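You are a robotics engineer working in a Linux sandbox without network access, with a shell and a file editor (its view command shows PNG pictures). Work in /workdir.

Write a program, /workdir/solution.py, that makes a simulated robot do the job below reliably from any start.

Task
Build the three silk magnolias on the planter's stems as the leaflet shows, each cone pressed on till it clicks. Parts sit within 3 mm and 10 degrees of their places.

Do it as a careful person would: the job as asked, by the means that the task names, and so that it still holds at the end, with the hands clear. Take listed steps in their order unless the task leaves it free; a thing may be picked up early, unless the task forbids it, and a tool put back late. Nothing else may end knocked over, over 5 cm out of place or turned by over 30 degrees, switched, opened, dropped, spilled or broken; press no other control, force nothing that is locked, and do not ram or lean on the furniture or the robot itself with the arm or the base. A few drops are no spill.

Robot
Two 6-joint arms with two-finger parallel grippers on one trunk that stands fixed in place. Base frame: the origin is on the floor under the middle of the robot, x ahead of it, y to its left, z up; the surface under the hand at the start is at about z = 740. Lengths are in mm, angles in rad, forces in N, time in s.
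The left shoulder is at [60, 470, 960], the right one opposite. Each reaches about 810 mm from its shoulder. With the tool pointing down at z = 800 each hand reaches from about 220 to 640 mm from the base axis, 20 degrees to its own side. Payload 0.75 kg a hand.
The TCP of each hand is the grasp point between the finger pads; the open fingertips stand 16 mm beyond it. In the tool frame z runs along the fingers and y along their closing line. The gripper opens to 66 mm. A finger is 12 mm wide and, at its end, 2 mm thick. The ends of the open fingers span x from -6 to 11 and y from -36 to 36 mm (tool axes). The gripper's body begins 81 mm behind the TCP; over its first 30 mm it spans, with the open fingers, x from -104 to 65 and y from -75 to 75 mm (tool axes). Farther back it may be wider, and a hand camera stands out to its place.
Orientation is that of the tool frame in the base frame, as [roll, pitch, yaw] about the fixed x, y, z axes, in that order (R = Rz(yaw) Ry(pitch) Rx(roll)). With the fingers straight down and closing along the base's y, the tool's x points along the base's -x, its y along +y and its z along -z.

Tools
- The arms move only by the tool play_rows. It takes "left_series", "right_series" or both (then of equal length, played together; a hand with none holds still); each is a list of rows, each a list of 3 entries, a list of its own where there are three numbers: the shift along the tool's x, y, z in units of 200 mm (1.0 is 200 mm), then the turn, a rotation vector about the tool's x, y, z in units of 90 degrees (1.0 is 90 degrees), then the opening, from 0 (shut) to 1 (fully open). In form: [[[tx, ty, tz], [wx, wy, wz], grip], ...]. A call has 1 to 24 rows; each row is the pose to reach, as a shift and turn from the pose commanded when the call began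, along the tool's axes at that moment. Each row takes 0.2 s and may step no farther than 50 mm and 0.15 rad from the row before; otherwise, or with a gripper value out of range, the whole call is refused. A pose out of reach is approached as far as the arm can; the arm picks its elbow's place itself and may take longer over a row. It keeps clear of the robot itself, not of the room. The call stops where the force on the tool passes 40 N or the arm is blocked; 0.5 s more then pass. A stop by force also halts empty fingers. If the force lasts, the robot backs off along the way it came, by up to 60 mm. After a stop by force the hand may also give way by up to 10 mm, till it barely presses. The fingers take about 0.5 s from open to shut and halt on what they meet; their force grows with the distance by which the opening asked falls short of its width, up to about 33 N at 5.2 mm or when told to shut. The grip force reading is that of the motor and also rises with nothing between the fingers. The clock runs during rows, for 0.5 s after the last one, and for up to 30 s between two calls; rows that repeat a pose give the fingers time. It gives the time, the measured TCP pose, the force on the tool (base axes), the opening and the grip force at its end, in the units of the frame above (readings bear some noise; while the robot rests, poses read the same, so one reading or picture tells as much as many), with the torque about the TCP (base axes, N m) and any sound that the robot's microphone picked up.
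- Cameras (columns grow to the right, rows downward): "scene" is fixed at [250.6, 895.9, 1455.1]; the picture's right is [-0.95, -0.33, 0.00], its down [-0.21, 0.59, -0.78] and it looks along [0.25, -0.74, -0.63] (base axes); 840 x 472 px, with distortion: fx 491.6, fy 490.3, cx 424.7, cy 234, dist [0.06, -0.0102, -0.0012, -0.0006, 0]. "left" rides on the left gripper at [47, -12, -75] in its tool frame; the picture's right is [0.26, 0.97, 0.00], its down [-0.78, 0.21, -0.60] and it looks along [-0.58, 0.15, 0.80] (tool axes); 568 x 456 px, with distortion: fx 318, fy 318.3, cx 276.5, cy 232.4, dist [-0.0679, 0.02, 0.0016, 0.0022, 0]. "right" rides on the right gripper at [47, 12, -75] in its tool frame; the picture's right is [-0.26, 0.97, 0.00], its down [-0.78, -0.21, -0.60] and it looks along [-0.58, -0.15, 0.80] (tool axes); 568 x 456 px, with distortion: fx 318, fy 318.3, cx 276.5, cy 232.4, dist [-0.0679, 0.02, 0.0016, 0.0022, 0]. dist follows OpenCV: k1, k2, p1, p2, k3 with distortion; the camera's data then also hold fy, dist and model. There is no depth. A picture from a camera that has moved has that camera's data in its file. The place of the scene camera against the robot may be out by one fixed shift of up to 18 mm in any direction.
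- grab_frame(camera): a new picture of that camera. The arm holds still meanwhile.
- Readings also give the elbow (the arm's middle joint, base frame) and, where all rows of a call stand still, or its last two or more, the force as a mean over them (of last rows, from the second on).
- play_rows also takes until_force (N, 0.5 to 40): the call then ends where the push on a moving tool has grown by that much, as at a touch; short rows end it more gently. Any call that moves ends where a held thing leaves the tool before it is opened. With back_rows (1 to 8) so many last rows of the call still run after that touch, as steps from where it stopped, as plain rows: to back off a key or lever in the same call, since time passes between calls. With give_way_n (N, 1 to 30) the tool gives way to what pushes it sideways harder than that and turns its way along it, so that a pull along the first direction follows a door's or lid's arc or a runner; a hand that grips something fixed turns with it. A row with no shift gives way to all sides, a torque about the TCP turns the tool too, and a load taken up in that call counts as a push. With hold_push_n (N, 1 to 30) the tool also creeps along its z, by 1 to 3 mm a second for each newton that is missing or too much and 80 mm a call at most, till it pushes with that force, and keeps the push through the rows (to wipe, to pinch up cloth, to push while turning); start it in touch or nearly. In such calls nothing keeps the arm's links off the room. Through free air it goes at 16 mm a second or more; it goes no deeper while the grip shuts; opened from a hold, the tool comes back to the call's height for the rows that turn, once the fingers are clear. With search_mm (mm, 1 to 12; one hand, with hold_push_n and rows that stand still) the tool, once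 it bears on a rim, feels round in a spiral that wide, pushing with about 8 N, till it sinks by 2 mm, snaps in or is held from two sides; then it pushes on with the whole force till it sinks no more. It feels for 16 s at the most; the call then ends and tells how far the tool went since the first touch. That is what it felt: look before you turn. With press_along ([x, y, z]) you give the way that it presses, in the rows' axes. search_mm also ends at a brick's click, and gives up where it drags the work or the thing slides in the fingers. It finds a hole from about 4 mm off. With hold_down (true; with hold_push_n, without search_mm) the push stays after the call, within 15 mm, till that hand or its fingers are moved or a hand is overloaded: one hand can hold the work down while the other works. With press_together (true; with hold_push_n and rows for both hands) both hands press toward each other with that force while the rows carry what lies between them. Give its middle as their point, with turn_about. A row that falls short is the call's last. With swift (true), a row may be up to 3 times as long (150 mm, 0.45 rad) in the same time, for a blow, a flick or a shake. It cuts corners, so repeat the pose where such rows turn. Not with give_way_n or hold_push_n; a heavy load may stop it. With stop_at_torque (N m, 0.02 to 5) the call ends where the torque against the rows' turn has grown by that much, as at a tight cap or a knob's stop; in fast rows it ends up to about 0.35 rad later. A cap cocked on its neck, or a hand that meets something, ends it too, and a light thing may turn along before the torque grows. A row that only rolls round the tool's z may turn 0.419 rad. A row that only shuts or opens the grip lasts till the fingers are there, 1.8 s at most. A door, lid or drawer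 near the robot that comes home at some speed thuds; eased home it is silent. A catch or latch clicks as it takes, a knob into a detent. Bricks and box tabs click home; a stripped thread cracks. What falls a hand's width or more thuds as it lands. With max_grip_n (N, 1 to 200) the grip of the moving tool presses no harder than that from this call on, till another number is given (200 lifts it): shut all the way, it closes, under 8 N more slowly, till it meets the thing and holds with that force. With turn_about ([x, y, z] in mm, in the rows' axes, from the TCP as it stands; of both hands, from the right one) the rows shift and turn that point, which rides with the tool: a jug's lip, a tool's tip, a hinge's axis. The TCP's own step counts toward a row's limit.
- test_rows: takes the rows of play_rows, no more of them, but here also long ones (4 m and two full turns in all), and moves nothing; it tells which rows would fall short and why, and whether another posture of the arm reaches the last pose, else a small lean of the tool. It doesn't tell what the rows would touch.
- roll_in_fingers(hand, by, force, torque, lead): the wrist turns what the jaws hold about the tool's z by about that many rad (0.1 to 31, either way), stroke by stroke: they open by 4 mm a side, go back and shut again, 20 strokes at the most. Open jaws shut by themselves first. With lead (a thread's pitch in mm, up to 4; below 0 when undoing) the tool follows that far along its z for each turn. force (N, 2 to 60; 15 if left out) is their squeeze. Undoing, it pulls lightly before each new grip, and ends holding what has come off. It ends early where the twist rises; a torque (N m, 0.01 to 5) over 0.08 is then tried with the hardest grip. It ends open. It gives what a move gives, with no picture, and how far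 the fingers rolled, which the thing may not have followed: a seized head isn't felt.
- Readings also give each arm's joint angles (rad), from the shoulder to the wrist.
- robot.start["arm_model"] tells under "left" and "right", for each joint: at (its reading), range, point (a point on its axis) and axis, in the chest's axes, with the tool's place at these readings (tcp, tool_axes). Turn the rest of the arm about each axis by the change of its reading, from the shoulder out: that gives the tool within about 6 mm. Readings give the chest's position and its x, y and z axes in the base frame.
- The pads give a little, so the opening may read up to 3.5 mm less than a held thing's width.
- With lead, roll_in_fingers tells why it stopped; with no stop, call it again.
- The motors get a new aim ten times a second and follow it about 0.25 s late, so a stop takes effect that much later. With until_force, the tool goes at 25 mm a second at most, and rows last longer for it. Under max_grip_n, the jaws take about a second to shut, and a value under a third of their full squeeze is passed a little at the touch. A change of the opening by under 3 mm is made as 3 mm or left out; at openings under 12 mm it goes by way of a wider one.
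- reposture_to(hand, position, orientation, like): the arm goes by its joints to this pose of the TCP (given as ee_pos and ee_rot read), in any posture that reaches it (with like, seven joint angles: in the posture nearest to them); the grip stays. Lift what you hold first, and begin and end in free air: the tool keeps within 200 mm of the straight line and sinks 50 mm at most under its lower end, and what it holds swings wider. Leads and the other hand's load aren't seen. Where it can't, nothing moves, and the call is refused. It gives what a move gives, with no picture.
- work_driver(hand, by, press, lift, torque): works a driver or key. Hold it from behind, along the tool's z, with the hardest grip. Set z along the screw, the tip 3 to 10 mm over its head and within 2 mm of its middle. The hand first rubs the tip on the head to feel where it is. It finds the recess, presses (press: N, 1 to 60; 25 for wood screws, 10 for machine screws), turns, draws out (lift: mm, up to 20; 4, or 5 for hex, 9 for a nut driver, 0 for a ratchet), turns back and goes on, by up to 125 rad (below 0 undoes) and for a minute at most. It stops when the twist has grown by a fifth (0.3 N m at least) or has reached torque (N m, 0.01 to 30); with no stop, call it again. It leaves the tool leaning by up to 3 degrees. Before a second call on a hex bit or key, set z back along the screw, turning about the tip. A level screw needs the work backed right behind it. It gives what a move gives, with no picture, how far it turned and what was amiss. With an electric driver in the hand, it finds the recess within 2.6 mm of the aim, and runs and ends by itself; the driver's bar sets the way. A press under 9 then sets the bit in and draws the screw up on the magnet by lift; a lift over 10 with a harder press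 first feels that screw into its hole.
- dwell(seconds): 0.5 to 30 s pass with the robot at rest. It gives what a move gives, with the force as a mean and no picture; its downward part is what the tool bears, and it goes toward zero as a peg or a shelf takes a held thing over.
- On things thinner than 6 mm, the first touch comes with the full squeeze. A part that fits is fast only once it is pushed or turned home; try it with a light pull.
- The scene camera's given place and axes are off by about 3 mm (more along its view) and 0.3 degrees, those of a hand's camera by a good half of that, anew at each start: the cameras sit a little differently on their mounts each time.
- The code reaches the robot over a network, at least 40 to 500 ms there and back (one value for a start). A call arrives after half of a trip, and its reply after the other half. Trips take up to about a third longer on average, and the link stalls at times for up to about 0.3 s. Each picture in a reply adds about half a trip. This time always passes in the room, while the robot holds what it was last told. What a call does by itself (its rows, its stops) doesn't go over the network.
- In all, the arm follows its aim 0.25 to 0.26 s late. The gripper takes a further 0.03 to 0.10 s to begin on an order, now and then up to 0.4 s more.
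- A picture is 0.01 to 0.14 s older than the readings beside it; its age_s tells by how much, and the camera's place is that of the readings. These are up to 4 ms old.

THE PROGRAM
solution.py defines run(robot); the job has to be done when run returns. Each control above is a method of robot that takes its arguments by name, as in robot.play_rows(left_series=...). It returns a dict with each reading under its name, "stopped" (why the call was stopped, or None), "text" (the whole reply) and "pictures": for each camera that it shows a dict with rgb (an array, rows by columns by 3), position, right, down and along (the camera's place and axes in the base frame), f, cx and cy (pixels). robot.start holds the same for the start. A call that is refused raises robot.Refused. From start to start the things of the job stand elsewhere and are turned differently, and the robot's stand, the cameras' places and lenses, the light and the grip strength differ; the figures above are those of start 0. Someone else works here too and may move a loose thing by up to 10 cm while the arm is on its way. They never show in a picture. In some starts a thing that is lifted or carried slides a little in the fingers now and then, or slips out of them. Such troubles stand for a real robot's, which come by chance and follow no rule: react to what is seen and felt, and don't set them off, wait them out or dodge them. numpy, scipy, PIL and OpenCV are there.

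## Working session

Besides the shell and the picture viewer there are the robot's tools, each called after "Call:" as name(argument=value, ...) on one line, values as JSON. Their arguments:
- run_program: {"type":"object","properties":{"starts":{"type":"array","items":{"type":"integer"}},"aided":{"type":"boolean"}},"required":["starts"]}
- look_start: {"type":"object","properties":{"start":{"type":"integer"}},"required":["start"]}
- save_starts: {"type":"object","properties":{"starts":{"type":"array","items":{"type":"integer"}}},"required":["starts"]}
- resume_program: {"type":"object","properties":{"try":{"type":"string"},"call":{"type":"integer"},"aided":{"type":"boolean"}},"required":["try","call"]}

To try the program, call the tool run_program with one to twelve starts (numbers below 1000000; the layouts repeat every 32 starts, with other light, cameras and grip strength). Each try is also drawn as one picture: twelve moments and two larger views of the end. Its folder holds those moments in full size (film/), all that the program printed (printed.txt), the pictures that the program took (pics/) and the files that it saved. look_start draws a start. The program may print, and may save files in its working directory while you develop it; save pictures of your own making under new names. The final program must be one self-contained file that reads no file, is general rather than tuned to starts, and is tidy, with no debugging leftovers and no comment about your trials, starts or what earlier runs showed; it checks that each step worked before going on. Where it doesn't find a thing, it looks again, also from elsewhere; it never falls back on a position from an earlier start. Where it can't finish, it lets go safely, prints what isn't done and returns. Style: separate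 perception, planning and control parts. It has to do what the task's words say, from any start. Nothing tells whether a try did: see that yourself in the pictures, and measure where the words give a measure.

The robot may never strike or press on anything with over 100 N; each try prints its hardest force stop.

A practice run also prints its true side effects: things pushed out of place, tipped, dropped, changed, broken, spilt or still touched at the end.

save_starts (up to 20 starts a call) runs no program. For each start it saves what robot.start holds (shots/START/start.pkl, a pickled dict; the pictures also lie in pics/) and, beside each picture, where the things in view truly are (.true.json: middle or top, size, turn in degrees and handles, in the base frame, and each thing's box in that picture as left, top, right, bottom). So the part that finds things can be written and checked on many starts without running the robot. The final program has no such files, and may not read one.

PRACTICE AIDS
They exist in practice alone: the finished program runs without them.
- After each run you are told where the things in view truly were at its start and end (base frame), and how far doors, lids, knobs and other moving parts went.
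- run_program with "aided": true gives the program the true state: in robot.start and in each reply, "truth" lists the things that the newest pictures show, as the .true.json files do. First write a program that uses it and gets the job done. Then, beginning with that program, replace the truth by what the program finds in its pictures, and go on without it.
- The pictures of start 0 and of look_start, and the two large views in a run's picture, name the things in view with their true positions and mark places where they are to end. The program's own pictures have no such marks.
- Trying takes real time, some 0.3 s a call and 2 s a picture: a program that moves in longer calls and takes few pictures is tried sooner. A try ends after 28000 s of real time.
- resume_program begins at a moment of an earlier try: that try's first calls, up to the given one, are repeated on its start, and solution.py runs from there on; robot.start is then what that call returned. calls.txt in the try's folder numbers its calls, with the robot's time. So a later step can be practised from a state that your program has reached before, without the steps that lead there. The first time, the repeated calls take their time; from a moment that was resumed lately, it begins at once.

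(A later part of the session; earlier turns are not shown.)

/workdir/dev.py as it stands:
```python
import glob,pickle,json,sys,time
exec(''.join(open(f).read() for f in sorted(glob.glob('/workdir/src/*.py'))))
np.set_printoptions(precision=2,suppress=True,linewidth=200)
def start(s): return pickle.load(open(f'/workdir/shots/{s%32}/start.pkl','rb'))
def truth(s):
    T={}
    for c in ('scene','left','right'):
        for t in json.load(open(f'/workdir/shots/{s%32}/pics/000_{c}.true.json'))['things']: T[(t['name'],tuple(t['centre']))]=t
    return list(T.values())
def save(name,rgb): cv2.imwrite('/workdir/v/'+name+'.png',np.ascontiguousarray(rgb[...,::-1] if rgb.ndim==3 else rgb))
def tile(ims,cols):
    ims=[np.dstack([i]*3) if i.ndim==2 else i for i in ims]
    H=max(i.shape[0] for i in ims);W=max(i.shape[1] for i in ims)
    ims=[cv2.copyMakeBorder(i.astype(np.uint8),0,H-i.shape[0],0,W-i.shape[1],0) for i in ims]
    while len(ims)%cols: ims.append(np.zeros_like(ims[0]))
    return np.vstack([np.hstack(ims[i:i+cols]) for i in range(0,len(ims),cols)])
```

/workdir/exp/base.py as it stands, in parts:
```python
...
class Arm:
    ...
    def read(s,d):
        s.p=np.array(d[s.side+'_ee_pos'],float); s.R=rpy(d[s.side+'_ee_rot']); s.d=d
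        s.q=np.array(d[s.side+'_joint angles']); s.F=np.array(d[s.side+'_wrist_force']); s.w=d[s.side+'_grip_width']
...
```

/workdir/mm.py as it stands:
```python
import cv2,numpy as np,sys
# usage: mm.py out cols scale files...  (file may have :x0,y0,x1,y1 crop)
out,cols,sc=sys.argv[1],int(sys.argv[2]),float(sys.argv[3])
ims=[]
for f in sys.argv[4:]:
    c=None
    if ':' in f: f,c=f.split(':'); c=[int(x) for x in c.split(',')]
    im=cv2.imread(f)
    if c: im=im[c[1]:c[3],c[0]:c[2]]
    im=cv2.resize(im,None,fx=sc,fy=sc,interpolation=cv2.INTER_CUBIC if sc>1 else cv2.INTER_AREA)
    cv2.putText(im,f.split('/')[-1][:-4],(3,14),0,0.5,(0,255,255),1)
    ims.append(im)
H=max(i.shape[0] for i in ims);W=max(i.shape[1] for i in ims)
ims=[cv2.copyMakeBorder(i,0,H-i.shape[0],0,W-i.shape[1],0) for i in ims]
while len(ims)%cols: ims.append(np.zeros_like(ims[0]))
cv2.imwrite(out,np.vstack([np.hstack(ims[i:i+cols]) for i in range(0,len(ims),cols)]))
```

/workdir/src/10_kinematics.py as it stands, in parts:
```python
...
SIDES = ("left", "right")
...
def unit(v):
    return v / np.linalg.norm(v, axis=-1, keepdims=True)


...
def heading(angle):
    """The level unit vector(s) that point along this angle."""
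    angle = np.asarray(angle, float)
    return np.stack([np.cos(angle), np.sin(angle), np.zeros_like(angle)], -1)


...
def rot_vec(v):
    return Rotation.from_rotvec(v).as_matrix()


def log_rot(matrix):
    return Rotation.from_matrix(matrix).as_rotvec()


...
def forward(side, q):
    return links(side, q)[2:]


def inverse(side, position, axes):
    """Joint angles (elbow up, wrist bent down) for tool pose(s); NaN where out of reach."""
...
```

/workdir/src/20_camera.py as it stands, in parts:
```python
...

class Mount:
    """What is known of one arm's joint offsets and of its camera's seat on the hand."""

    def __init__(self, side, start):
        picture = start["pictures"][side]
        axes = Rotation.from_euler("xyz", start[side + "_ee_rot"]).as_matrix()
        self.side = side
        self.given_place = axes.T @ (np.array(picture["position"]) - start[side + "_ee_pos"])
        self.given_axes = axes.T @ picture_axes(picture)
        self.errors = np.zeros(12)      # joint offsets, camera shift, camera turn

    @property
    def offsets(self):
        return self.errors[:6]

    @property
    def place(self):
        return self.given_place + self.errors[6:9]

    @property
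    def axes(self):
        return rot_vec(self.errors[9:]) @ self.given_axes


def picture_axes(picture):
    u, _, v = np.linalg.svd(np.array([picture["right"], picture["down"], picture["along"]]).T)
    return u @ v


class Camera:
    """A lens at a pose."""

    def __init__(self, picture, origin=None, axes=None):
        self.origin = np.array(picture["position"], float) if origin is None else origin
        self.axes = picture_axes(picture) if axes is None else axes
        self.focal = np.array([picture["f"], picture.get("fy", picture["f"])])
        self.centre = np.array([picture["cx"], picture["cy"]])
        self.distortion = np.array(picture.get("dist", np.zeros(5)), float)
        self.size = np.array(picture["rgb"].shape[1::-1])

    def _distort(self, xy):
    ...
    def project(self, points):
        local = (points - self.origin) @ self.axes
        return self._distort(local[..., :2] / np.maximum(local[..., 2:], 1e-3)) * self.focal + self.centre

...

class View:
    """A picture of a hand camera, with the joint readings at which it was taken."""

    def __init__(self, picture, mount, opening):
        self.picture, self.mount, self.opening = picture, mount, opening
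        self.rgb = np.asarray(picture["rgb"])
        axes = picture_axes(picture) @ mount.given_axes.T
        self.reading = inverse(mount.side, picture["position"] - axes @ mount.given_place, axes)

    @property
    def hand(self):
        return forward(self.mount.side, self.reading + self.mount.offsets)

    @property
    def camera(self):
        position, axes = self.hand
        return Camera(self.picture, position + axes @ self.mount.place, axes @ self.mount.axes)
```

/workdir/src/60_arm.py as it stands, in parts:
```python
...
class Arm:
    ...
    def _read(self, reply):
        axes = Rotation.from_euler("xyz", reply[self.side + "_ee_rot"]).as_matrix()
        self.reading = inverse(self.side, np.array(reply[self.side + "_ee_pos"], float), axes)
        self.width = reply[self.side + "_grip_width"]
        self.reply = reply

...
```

```bash
cd /workdir
python3 - <<'E'
s=open('/workdir/src/20_camera.py').read()
i=s.index('class Mount'); j=s.index('def picture_axes')
s=s[:i]+'''class Mount:
    """What is known of one arm's joint offsets and of its camera's seat on the hand."""

    def __init__(self, side, start):
        self.side = side
        self.errors = np.zeros(12)      # joint offsets, camera shift, camera turn
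        self.pairs = []
        self.compare(start["pictures"][side], *read_pose(start, side))

    def compare(self, picture, position, axes):
        """Fits how the pose that comes with a picture relates to the pose read for the tool:
        by a part that rides with the tool (the seat) and a small one fixed in the room."""
        self.pairs.append((position, axes, np.array(picture["position"]), picture_axes(picture)))
        positions, tools, places, cameras = map(np.array, zip(*self.pairs))
        first = tools[0].T @ cameras[0]
        terms = np.concatenate([tools, np.broadcast_to(np.eye(3), tools.shape)], 2).reshape(-1, 6)
        solver = np.linalg.solve(terms.T @ terms + np.diag([0, 0, 0, 0.05, 0.05, 0.05]), terms.T)
        shift = solver @ (places - positions).ravel()
        twist = solver @ log_rot(cameras @ np.swapaxes(tools @ first, 1, 2)).ravel()
        self.given_place, self.room_shift = shift[:3], shift[3:]
        self.given_axes, self.room_turn = rot_vec(twist[:3]) @ first, rot_vec(twist[3:])

    def reading_of(self, picture):
        """The joint readings at which a picture was taken."""
        axes = self.room_turn.T @ picture_axes(picture) @ self.given_axes.T
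        place = picture["position"] - self.room_shift
        return inverse(self.side, place - axes @ self.given_place, axes)

    @property
    def offsets(self):
        return self.errors[:6]

    @property
    def place(self):
        return self.given_place + self.errors[6:9]

    @property
    def axes(self):
        return rot_vec(self.errors[9:]) @ self.given_axes


def read_pose(reply, side):
    return (np.array(reply[side + "_ee_pos"], float),
            Rotation.from_euler("xyz", reply[side + "_ee_rot"]).as_matrix())


'''+s[j:]
i=s.index('class View')
s=s[:i]+'''class View:
    """A picture of a hand camera."""

    def __init__(self, picture, mount):
        self.picture, self.mount = picture, mount
        self.rgb = np.asarray(picture["rgb"])
        self.logs = np.log(cv2.GaussianBlur(self.rgb.astype(np.float32), (0, 0), 0.6) + 6)
        self.locate()

    def locate(self):
        """Works out the camera's pose under the present calibration."""
        self.q = self.mount.reading_of(self.picture) + self.mount.offsets
        position, axes = self.hand = forward(self.mount.side, self.q)
        self.camera = Camera(self.picture, position + axes @ self.mount.place, axes @ self.mount.axes)

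    def colours(self, points):
        """Log red, green and blue where the points (..., 3) show; NaN outside the picture."""
        pixels = self.camera.project(points).astype(np.float32)
        flat = pixels.reshape(-1, 2)
        rows = np.resize(flat, (-(-len(flat) // 512), 512, 2))
        out = cv2.remap(self.logs, rows, None, cv2.INTER_LINEAR, borderMode=cv2.BORDER_CONSTANT,
                        borderValue=(np.nan,) * 3)
        return out.reshape(-1, 3)[:len(flat)].reshape(points.shape)

'''
open('/workdir/src/20_camera.py','w').write(s)
s=open('/workdir/src/60_arm.py').read()
s=s.replace('''        axes = Rotation.from_euler("xyz", reply[self.side + "_ee_rot"]).as_matrix()
        self.reading = inverse(self.side, np.array(reply[self.side + "_ee_pos"], float), axes)
''','''        self.reading = inverse(self.side, *read_pose(reply, self.side))
''')
open('/workdir/src/60_arm.py','w').write(s)
E
cat >> dev.py <<'E'
def load(run):
    L=pickle.load(open(glob.glob(f'/workdir/runs/{run}/log.pkl')[0],'rb')); M={s:Mount(s,L[0][2]) for s in SIDES}; V=[]
    for n,k,d in L:
        if n in('play_rows','start','reposture_to','dwell'): last=d
        if n=='grab_frame' and k['camera']!='scene':
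            s=k['camera']; M[s].compare(d['pictures'][s],*read_pose(last,s)); V.append(View(d['pictures'][s],M[s])); V[-1].last=last
    for v in V: v.locate()
    return L,M,V
def show_logs(x): return np.clip(np.exp(np.nan_to_num(x))-6,0,255).astype(np.uint8)
E
cat > t9.py <<'E'
exec(open('dev.py').read())
L,M,V=load('012_start13'); ims=[]
for v in (V[0],V[4],V[7],V[20],V[23],V[26]):
    g=np.stack(np.meshgrid(np.arange(800,230,-1.),np.arange(600,-500,-1.),[752.],indexing='ij'),-1)[:,:,0]
    t=time.time(); o=v.colours(g); print(time.time()-t); ims.append(show_logs(o))
save('m',cv2.resize(tile(ims,2),None,fx=.85,fy=.85))
E
python3 t9.py
```

```text
0.1616659164428711
0.10918450355529785
0.10396885871887207
0.10423111915588379
0.1143038272857666
0.09739375114440918
```

View /workdir/v/m.png

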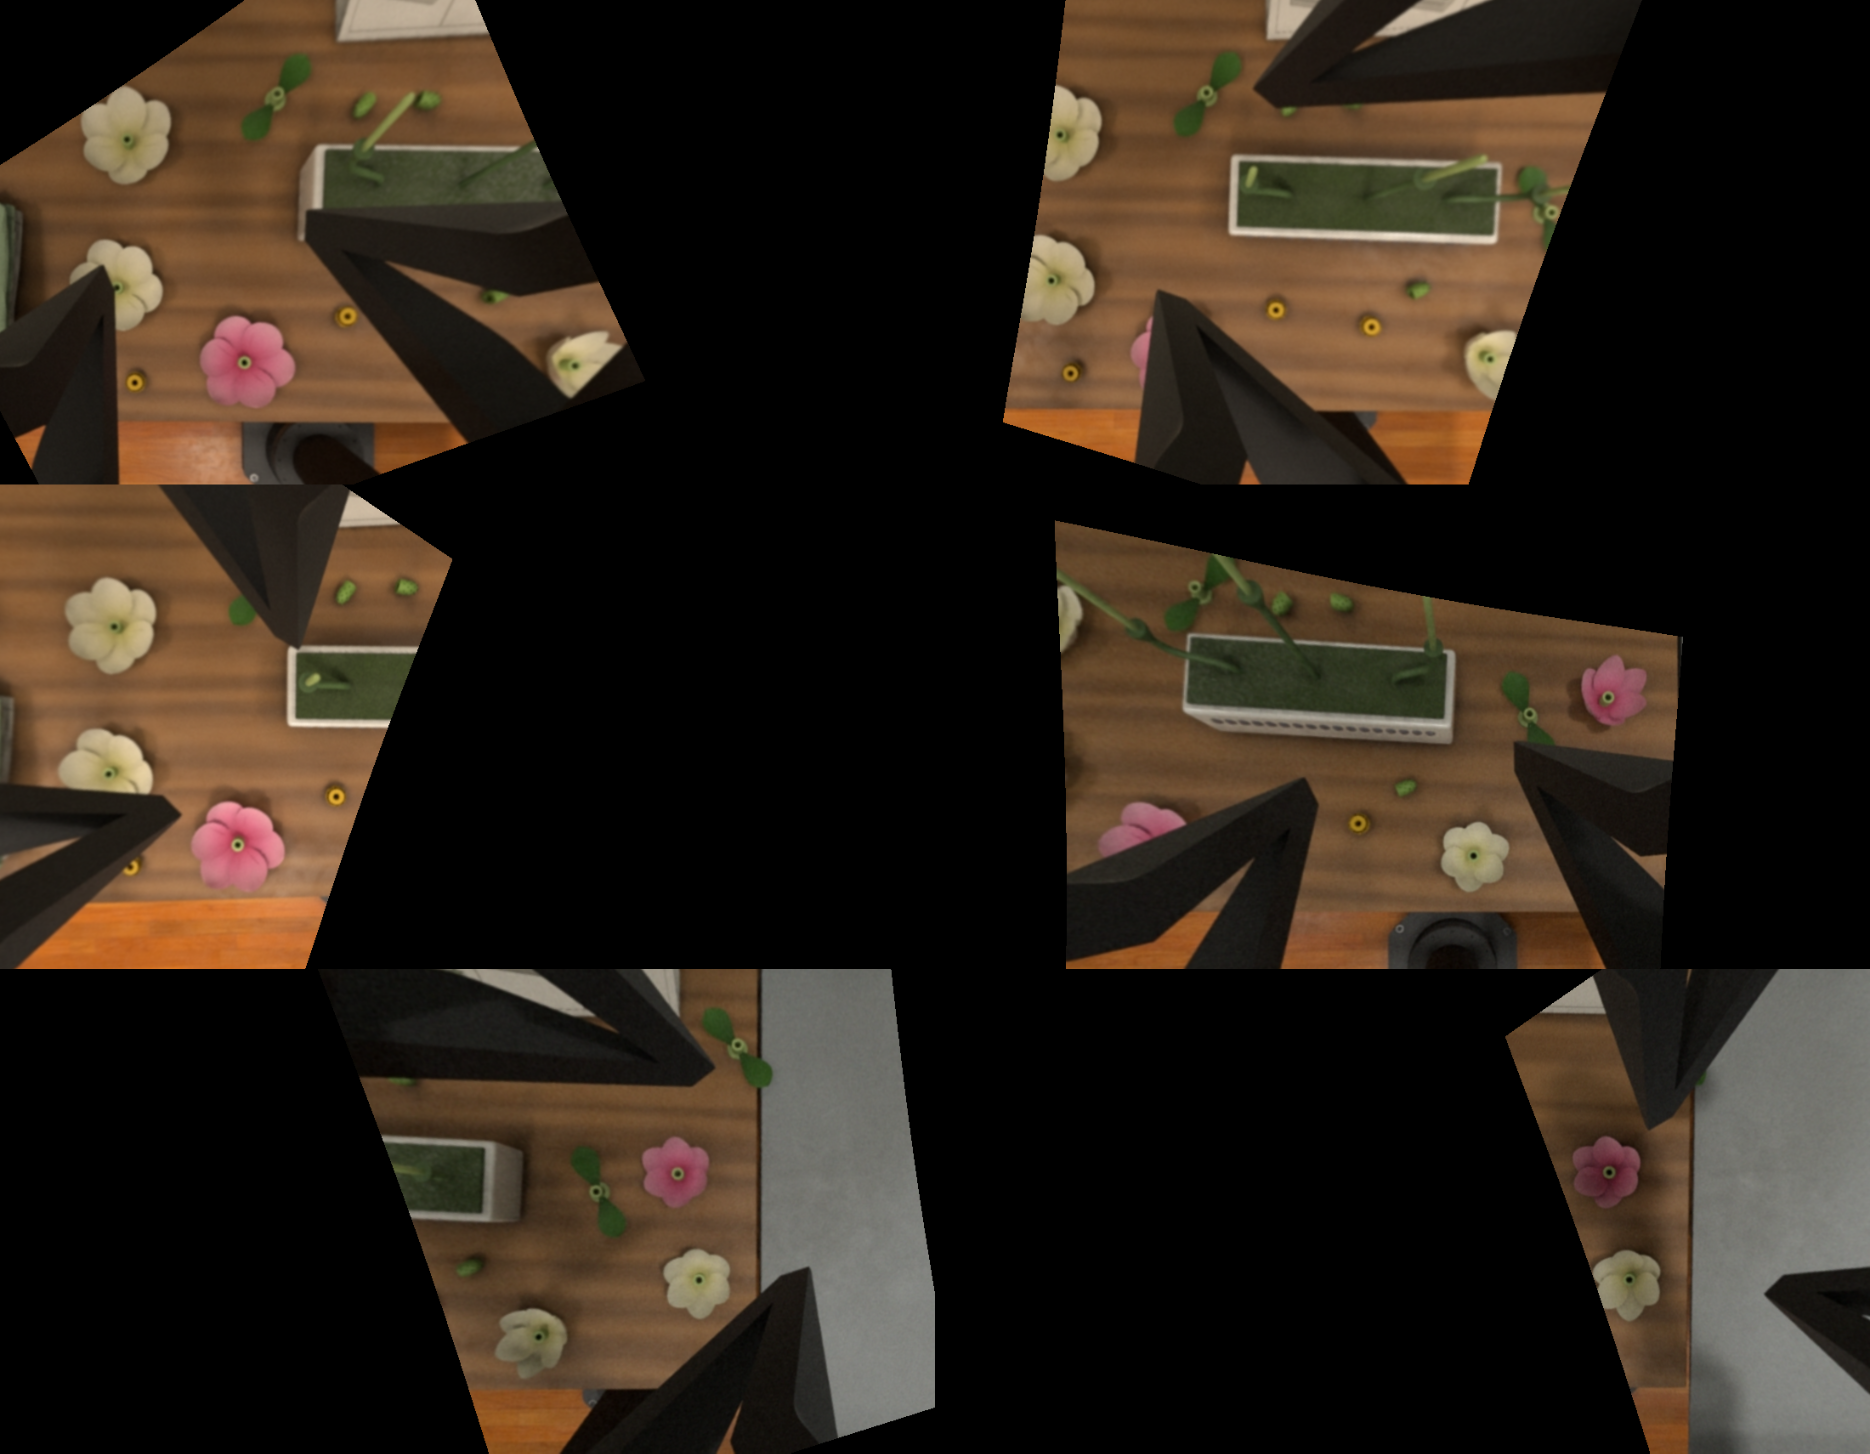

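```bash
cd /workdir; cat > t9.py <<'E'
exec(open('dev.py').read())
def grid(centre,half,step,z):
    xs=np.arange(centre[0]-half[0],centre[0]+half[0]+step/2,step); ys=np.arange(centre[1]-half[1],centre[1]+half[1]+step/2,step)
    return np.stack(np.meshgrid(xs,ys,[z],indexing='ij'),-1)[:,:,0]
def cands(v):
    g=grid((520,50),(290,550),1.0,752.); o=v.colours(g); L=cv2.GaussianBlur(o[...,1],(0,0),0.7)
    offs=np.round(heading(np.arange(12)*np.pi/6)[:,:2]*5.1).astype(int)
    ring=np.stack([np.roll(L,-k,(0,1)) for k in offs]); sc=np.nan_to_num(ring.min(0)-L)
    pk=(sc==ndimage.maximum_filter(sc,7))&(sc>0.12)
    return g[pk],sc[pk]
for run in ('012_start13','012_start0','012_start5','012_start19'):
  L,M,V=load(run); T=truth(int(run.split('start')[1])); P=np.array([t['centre'] for t in T])
  R={}
  for v in V[:9]+[v for v in V if v.mount.side=='right'][:9]:
    X,S=cands(v)
    for x,s in zip(X,S):
        d=v.camera.origin-x
        if np.linalg.norm(d)>560 or unit(d)[2]<0.64: continue
        f=[s]
        for r in (0.5,5.1,8,20,32,46):
            c=v.colours(x+heading(np.arange(24)*np.pi/12)*r); c=np.nanmedian(np.c_[c[:,1],c[:,0]-c[:,1],c[:,2]-c[:,1]],0); f+=list(c)
        k=np.argmin(np.linalg.norm(P[:,:2]-x[:2],axis=1)); n=T[k]['name'][:6] if np.linalg.norm(P[k,:2]-x[:2])<32 else 'none'
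        if n[:4] in('wide','narr') and f[11]>0.25: n+='P'
        R.setdefault(n,[]).append(f)
  print(run)
  for n,f in sorted(R.items()):
    f=np.array(f); 
    if n!='none' : f=f[f[:,0]>0.25] if (f[:,0]>0.25).any() else f
    print(' %-8s'%n,len(R[n]),len(f),'score',np.percentile(f[:,0],[10,50,90]),np.nanmedian(f[:,1:],0))
E
python3 t9.py 2>&1 | grep -v -i warn
```

```text
012_start13
 flower   12 1 score [0.37 0.37 0.37] [ 3.79 -0.13 -1.26  4.31 -0.08 -0.82  4.48  0.02 -0.74  4.57  0.32 -0.4   4.04  0.28 -0.33  3.47  0.17 -0.21]
 leaf p   30 19 score [0.56 0.93 1.15] [ 3.91 -0.08 -0.92  4.91 -0.06 -0.47  4.65 -0.05 -0.55  4.31  0.28 -0.45  4.37  0.29 -0.43  4.41  0.3  -0.42]
 narrow   22 15 score [0.8  1.28 1.58] [ 3.53 -0.06 -1.07  4.97 -0.06 -0.47  4.98  0.02 -0.49  5.09  0.06 -0.3   5.01  0.06 -0.23  4.45  0.28 -0.34]
 narrowP  15 8 score [0.87 1.12 1.59] [ 3.62 -0.07 -0.81  4.87 -0.01 -0.42  4.33  0.47 -0.12  4.36  0.67  0.19  4.45  0.49  0.1   4.33  0.32 -0.36]
 none     346 346 score [0.12 0.15 0.23] [ 2.95  0.16 -0.17  3.23  0.12 -0.16  3.24  0.12 -0.16  3.32  0.12 -0.18  3.4   0.12 -0.22  3.65  0.12 -0.22]
 stamen   24 18 score [0.98 1.29 1.52] [ 3.52  0.53 -1.69  5.02  0.27 -1.11  4.96  0.27 -1.07  4.58  0.32 -0.37  4.66  0.32 -0.39  4.63  0.33 -0.38]
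 stem p   1 1 score [0.21 0.21 0.21] [ 3.05  0.07 -0.03  3.32  0.05 -0.09  3.35  0.06 -0.08  3.34  0.06 -0.12  3.36  0.07 -0.09  3.47  0.05 -0.12]
 wide p   14 9 score [0.93 1.1  1.37] [ 3.59 -0.08 -1.2   4.91 -0.01 -0.53  4.95  0.06 -0.53  5.07  0.1  -0.4   5.11  0.1  -0.29  5.05  0.1  -0.24]
 wide pP  4 3 score [0.87 1.14 1.32] [ 3.8  -0.1  -1.16  5.04  0.03 -0.42  4.64  0.46 -0.19  4.56  0.75  0.18  4.76  0.6   0.12  4.79  0.46  0.04]
012_start0
 flower   7 3 score [0.36 0.44 0.56] [ 3.49 -0.01 -1.01  4.39  0.06 -0.6   4.51  0.17 -0.46  4.62  0.27 -0.33  4.63  0.28 -0.32  4.61  0.28 -0.32]
 leaf p   34 22 score [0.72 1.01 1.49] [ 3.73 -0.16 -0.88  4.95 -0.08 -0.42  4.63 -0.09 -0.5   4.39  0.27 -0.4   4.42  0.29 -0.39  4.47  0.29 -0.38]
 narrow   16 12 score [1.25 1.49 1.9 ] [ 3.29 -0.16 -0.99  5.03 -0.06 -0.42  4.98  0.02 -0.45  5.12  0.06 -0.27  5.06  0.06 -0.2   4.47  0.28 -0.31]
 narrowP  11 8 score [0.84 1.2  1.59] [ 3.7  -0.04 -0.67  4.99  0.   -0.37  4.44  0.5  -0.08  4.44  0.67  0.21  4.55  0.5   0.12  4.44  0.31 -0.31]
 none     230 230 score [0.13 0.19 0.27] [ 4.28  0.1  -0.07  4.79  0.08 -0.08  4.83  0.08 -0.09  4.65  0.07 -0.13  4.34  0.07 -0.27  4.35  0.06 -0.29]
 stamen   43 28 score [0.96 1.3  1.76] [ 3.42  0.46 -1.48  4.94  0.22 -1.05  4.89  0.23 -1.03  4.47  0.28 -0.34  4.47  0.28 -0.34  4.49  0.28 -0.33]
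 stem p   11 11 score [0.14 0.18 0.22] [ 4.3   0.1  -0.01  4.8   0.08 -0.07  4.85  0.07 -0.08  4.82  0.07 -0.08  4.26  0.07 -0.3   4.32  0.07 -0.35]
 wide p   14 9 score [1.08 1.35 1.65] [ 3.52 -0.21 -0.99  4.99 -0.08 -0.43  5.02  0.   -0.44  5.12  0.04 -0.29  5.14  0.04 -0.18  5.09  0.04 -0.14]
 wide pP  3 3 score [1.06 1.21 1.24] [ 3.56 -0.21 -1.04  4.94  0.01 -0.32  4.48  0.44 -0.03  4.42  0.7   0.26  4.64  0.53  0.2   4.68  0.39  0.11]
012_start5
 flower   11 4 score [0.26 0.29 0.48] [ 3.1   0.02 -0.54  3.99 -0.02 -0.44  4.33  0.03 -0.38  4.33  0.05 -0.33  4.34  0.05 -0.3   4.35  0.01 -0.33]
 leaf p   32 24 score [0.82 1.15 1.46] [ 3.63 -0.12 -0.82  4.95 -0.08 -0.44  4.71 -0.08 -0.52  4.37  0.27 -0.41  4.47  0.28 -0.4   4.45  0.28 -0.38]
 narrow   10 9 score [1.17 1.34 1.48] [ 3.57 -0.16 -1.17  5.02 -0.05 -0.44  5.02  0.02 -0.45  5.12  0.07 -0.27  5.    0.07 -0.22  4.45  0.27 -0.31]
 narrowP  9 7 score [0.96 1.26 1.57] [ 3.53 -0.11 -0.85  4.91 -0.   -0.38  4.42  0.49 -0.09  4.4   0.68  0.21  4.52  0.5   0.12  4.38  0.31 -0.33]
 none     252 252 score [0.13 0.17 0.24] [ 4.04  0.13 -0.13  4.46  0.1  -0.12  4.57  0.1  -0.13  4.39  0.11 -0.16  4.28  0.11 -0.27  4.3   0.1  -0.32]
 stamen   30 26 score [0.93 1.32 1.99] [ 3.36  0.45 -1.54  4.92  0.21 -1.1   4.87  0.22 -1.09  4.39  0.29 -0.38  4.45  0.29 -0.37  4.44  0.29 -0.37]
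 stem p   5 5 score [0.15 0.15 0.22] [ 4.24  0.08 -0.06  4.62  0.08 -0.1   4.75  0.07 -0.1   4.74  0.07 -0.1   4.33  0.06 -0.21  4.35  0.07 -0.33]
 wide p   11 7 score [1.4  1.47 1.69] [ 3.4  -0.26 -1.19  5.03 -0.09 -0.42  5.09 -0.01 -0.45  5.19  0.03 -0.3   5.2   0.03 -0.19  5.15  0.03 -0.15]
 wide pP  9 3 score [1.25 1.37 1.55] [ 3.47 -0.24 -1.09  4.97 -0.04 -0.35  4.63  0.37 -0.13  4.41  0.69  0.25  4.62  0.55  0.2   4.74  0.41  0.12]
012_start19
 flower   5 5 score [0.13 0.16 0.17] [ 3.85  0.18 -0.49  4.22  0.18 -0.41  4.35  0.21 -0.39  4.56  0.29 -0.36  4.6   0.29 -0.36  4.61  0.29 -0.36]
 leaf p   36 27 score [0.83 1.1  1.38] [ 3.79 -0.14 -0.91  5.04 -0.07 -0.44  4.71 -0.08 -0.55  4.46  0.28 -0.43  4.51  0.3  -0.42  4.5   0.3  -0.41]
 narrow   19 15 score [1.06 1.36 1.65] [ 3.52 -0.15 -1.08  5.04 -0.05 -0.44  5.05  0.02 -0.47  5.15  0.07 -0.28  5.02  0.07 -0.22  4.45  0.28 -0.34]
 narrowP  11 7 score [0.61 0.83 0.96] [ 4.01 -0.11 -0.93  4.99 -0.   -0.42  4.62  0.41 -0.12  4.52  0.65  0.18  4.58  0.46  0.07  4.45  0.35 -0.42]
 none     301 301 score [0.12 0.15 0.25] [ 3.92  0.09 -0.22  4.38  0.07 -0.18  4.44  0.06 -0.18  4.44  0.07 -0.19  4.44  0.09 -0.21  4.42  0.1  -0.25]
 stamen   21 17 score [0.8  1.63 1.85] [ 3.28  0.53 -1.43  5.08  0.22 -0.94  5.03  0.23 -0.91  4.63  0.27 -0.31  4.7   0.27 -0.32  4.71  0.27 -0.32]
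 stem p   7 7 score [0.15 0.17 0.2 ] [ 3.85 -0.19 -0.53  4.14 -0.15 -0.44  4.23 -0.14 -0.45  4.36 -0.13 -0.44  4.38 -0.13 -0.43  4.41 -0.11 -0.39]
 wide p   5 3 score [1.22 1.35 1.54] [ 3.32 -0.14 -0.83  4.86 -0.08 -0.45  4.94 -0.02 -0.48  5.07  0.05 -0.34  5.08  0.05 -0.24  5.08  0.05 -0.19]
 wide pP  7 5 score [1.21 1.56 2.34] [ 3.4  -0.17 -0.84  5.13 -0.03 -0.37  4.53  0.45 -0.07  4.51  0.71  0.23  4.71  0.55  0.18  4.74  0.41  0.1 ]
```

```bash
cd /workdir; python3 mm.py v/m.png 1 5 runs/005_start27/pics/007_right.png:200,70,500,200 runs/005_start27/pics/005_right.png:190,70,490,200; python3 mm.py v/a.png 3 1.1 runs/010_start27/pics/2[0-5][0-9]_right.png 2>&1 | tail -1; python3 mm.py v/a.png 6 0.55 runs/010_start27/pics/[12]*_right.png
```

```text
(no output)
```

View /workdir/v/m.png

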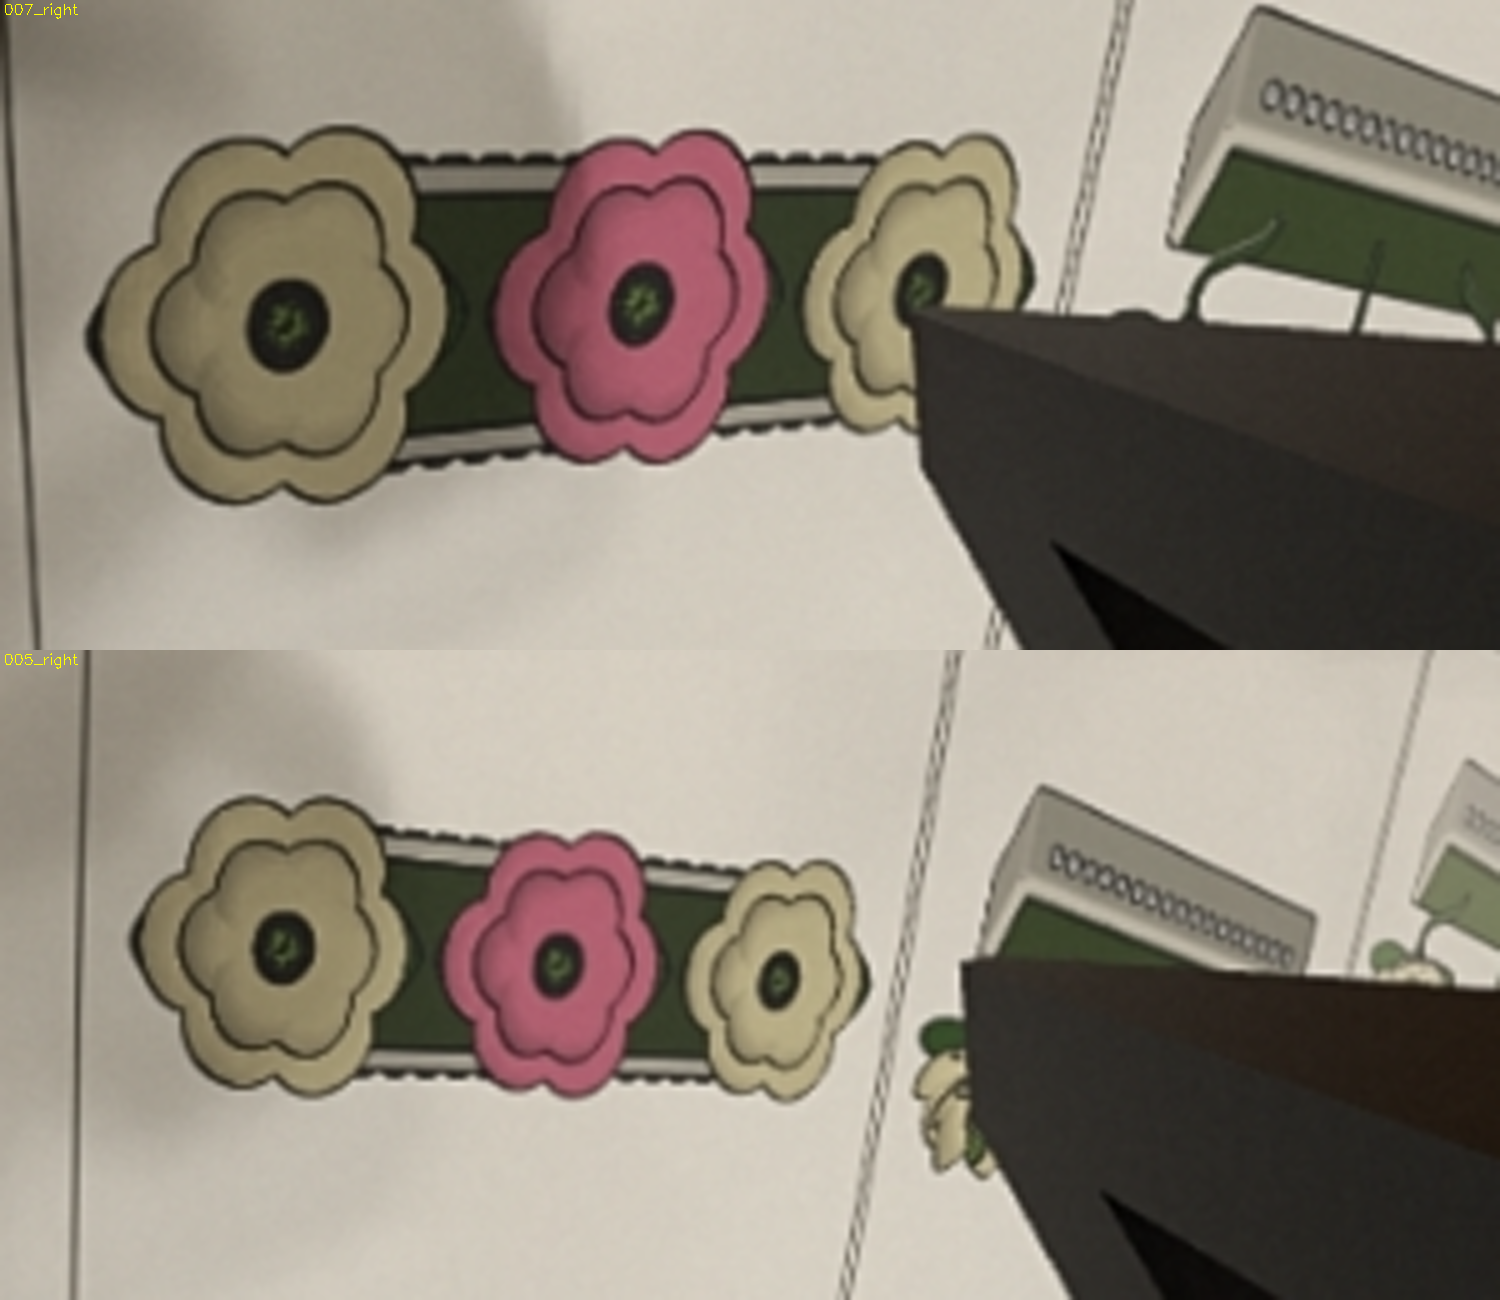

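```bash
cd /workdir; cat > t10.py <<'E'
exec(open('dev.py').read())
# finger geometry: overlay
st=start(27); out=[]
L=pickle.load(open('runs/008_start27/log.pkl','rb'))
pics=[e[4]['pictures']['right'] for e in L if e[0]=='pic' and e[1]=='right']
ws=[];last=None
for e in L:
    if e[0]=='go': last=e[4]['right_grip_width']
    if e[0]=='pic' and e[1]=='right': ws.append(last)
print(ws)
m=Mount('right',st); place=np.array([47.15,12.5,-75.55])+[-.96,-1.15,1.27]; axes=rot_vec(np.array([-3.08,-.74,.22])/1000)@m.given_axes
ims=[]
for i in (0,3,6):
    pic=pics[i]; c=Camera(pic,place,axes); im=np.clip(255*(pic['rgb']/255.)**0.5,0,255).astype(np.uint8); im=cv2.resize(im,None,fx=1.6,fy=1.6)
    w=ws[i]/2
    for sg in (1,-1):
        for z in (16,6,-4,-14,-24,-34,-44,-54):
            for x in (-6,6,12,18,24):
                u=c.project(np.array([x,sg*w,z]))*1.6; cv2.circle(im,(int(u[0]),int(u[1])),2,(255,0,0) if x==6 else (0,255,0),-1)
    ims.append(im)
save('m',tile(ims,2))
E
python3 t10.py
```

```text
[28.1, 28.1, 28.1, 27.8, 12.7, 12.7, 12.7, 30.8, 30.8, 30.8, 28.4, 0.0, 0.0, 0.0, 40.0, 40.0, 40.0, 40.2, 1.6, 0.3, 0.0, 33.2, 33.2, 33.2, 32.7, 0.0, 0.0, 0.0]
```

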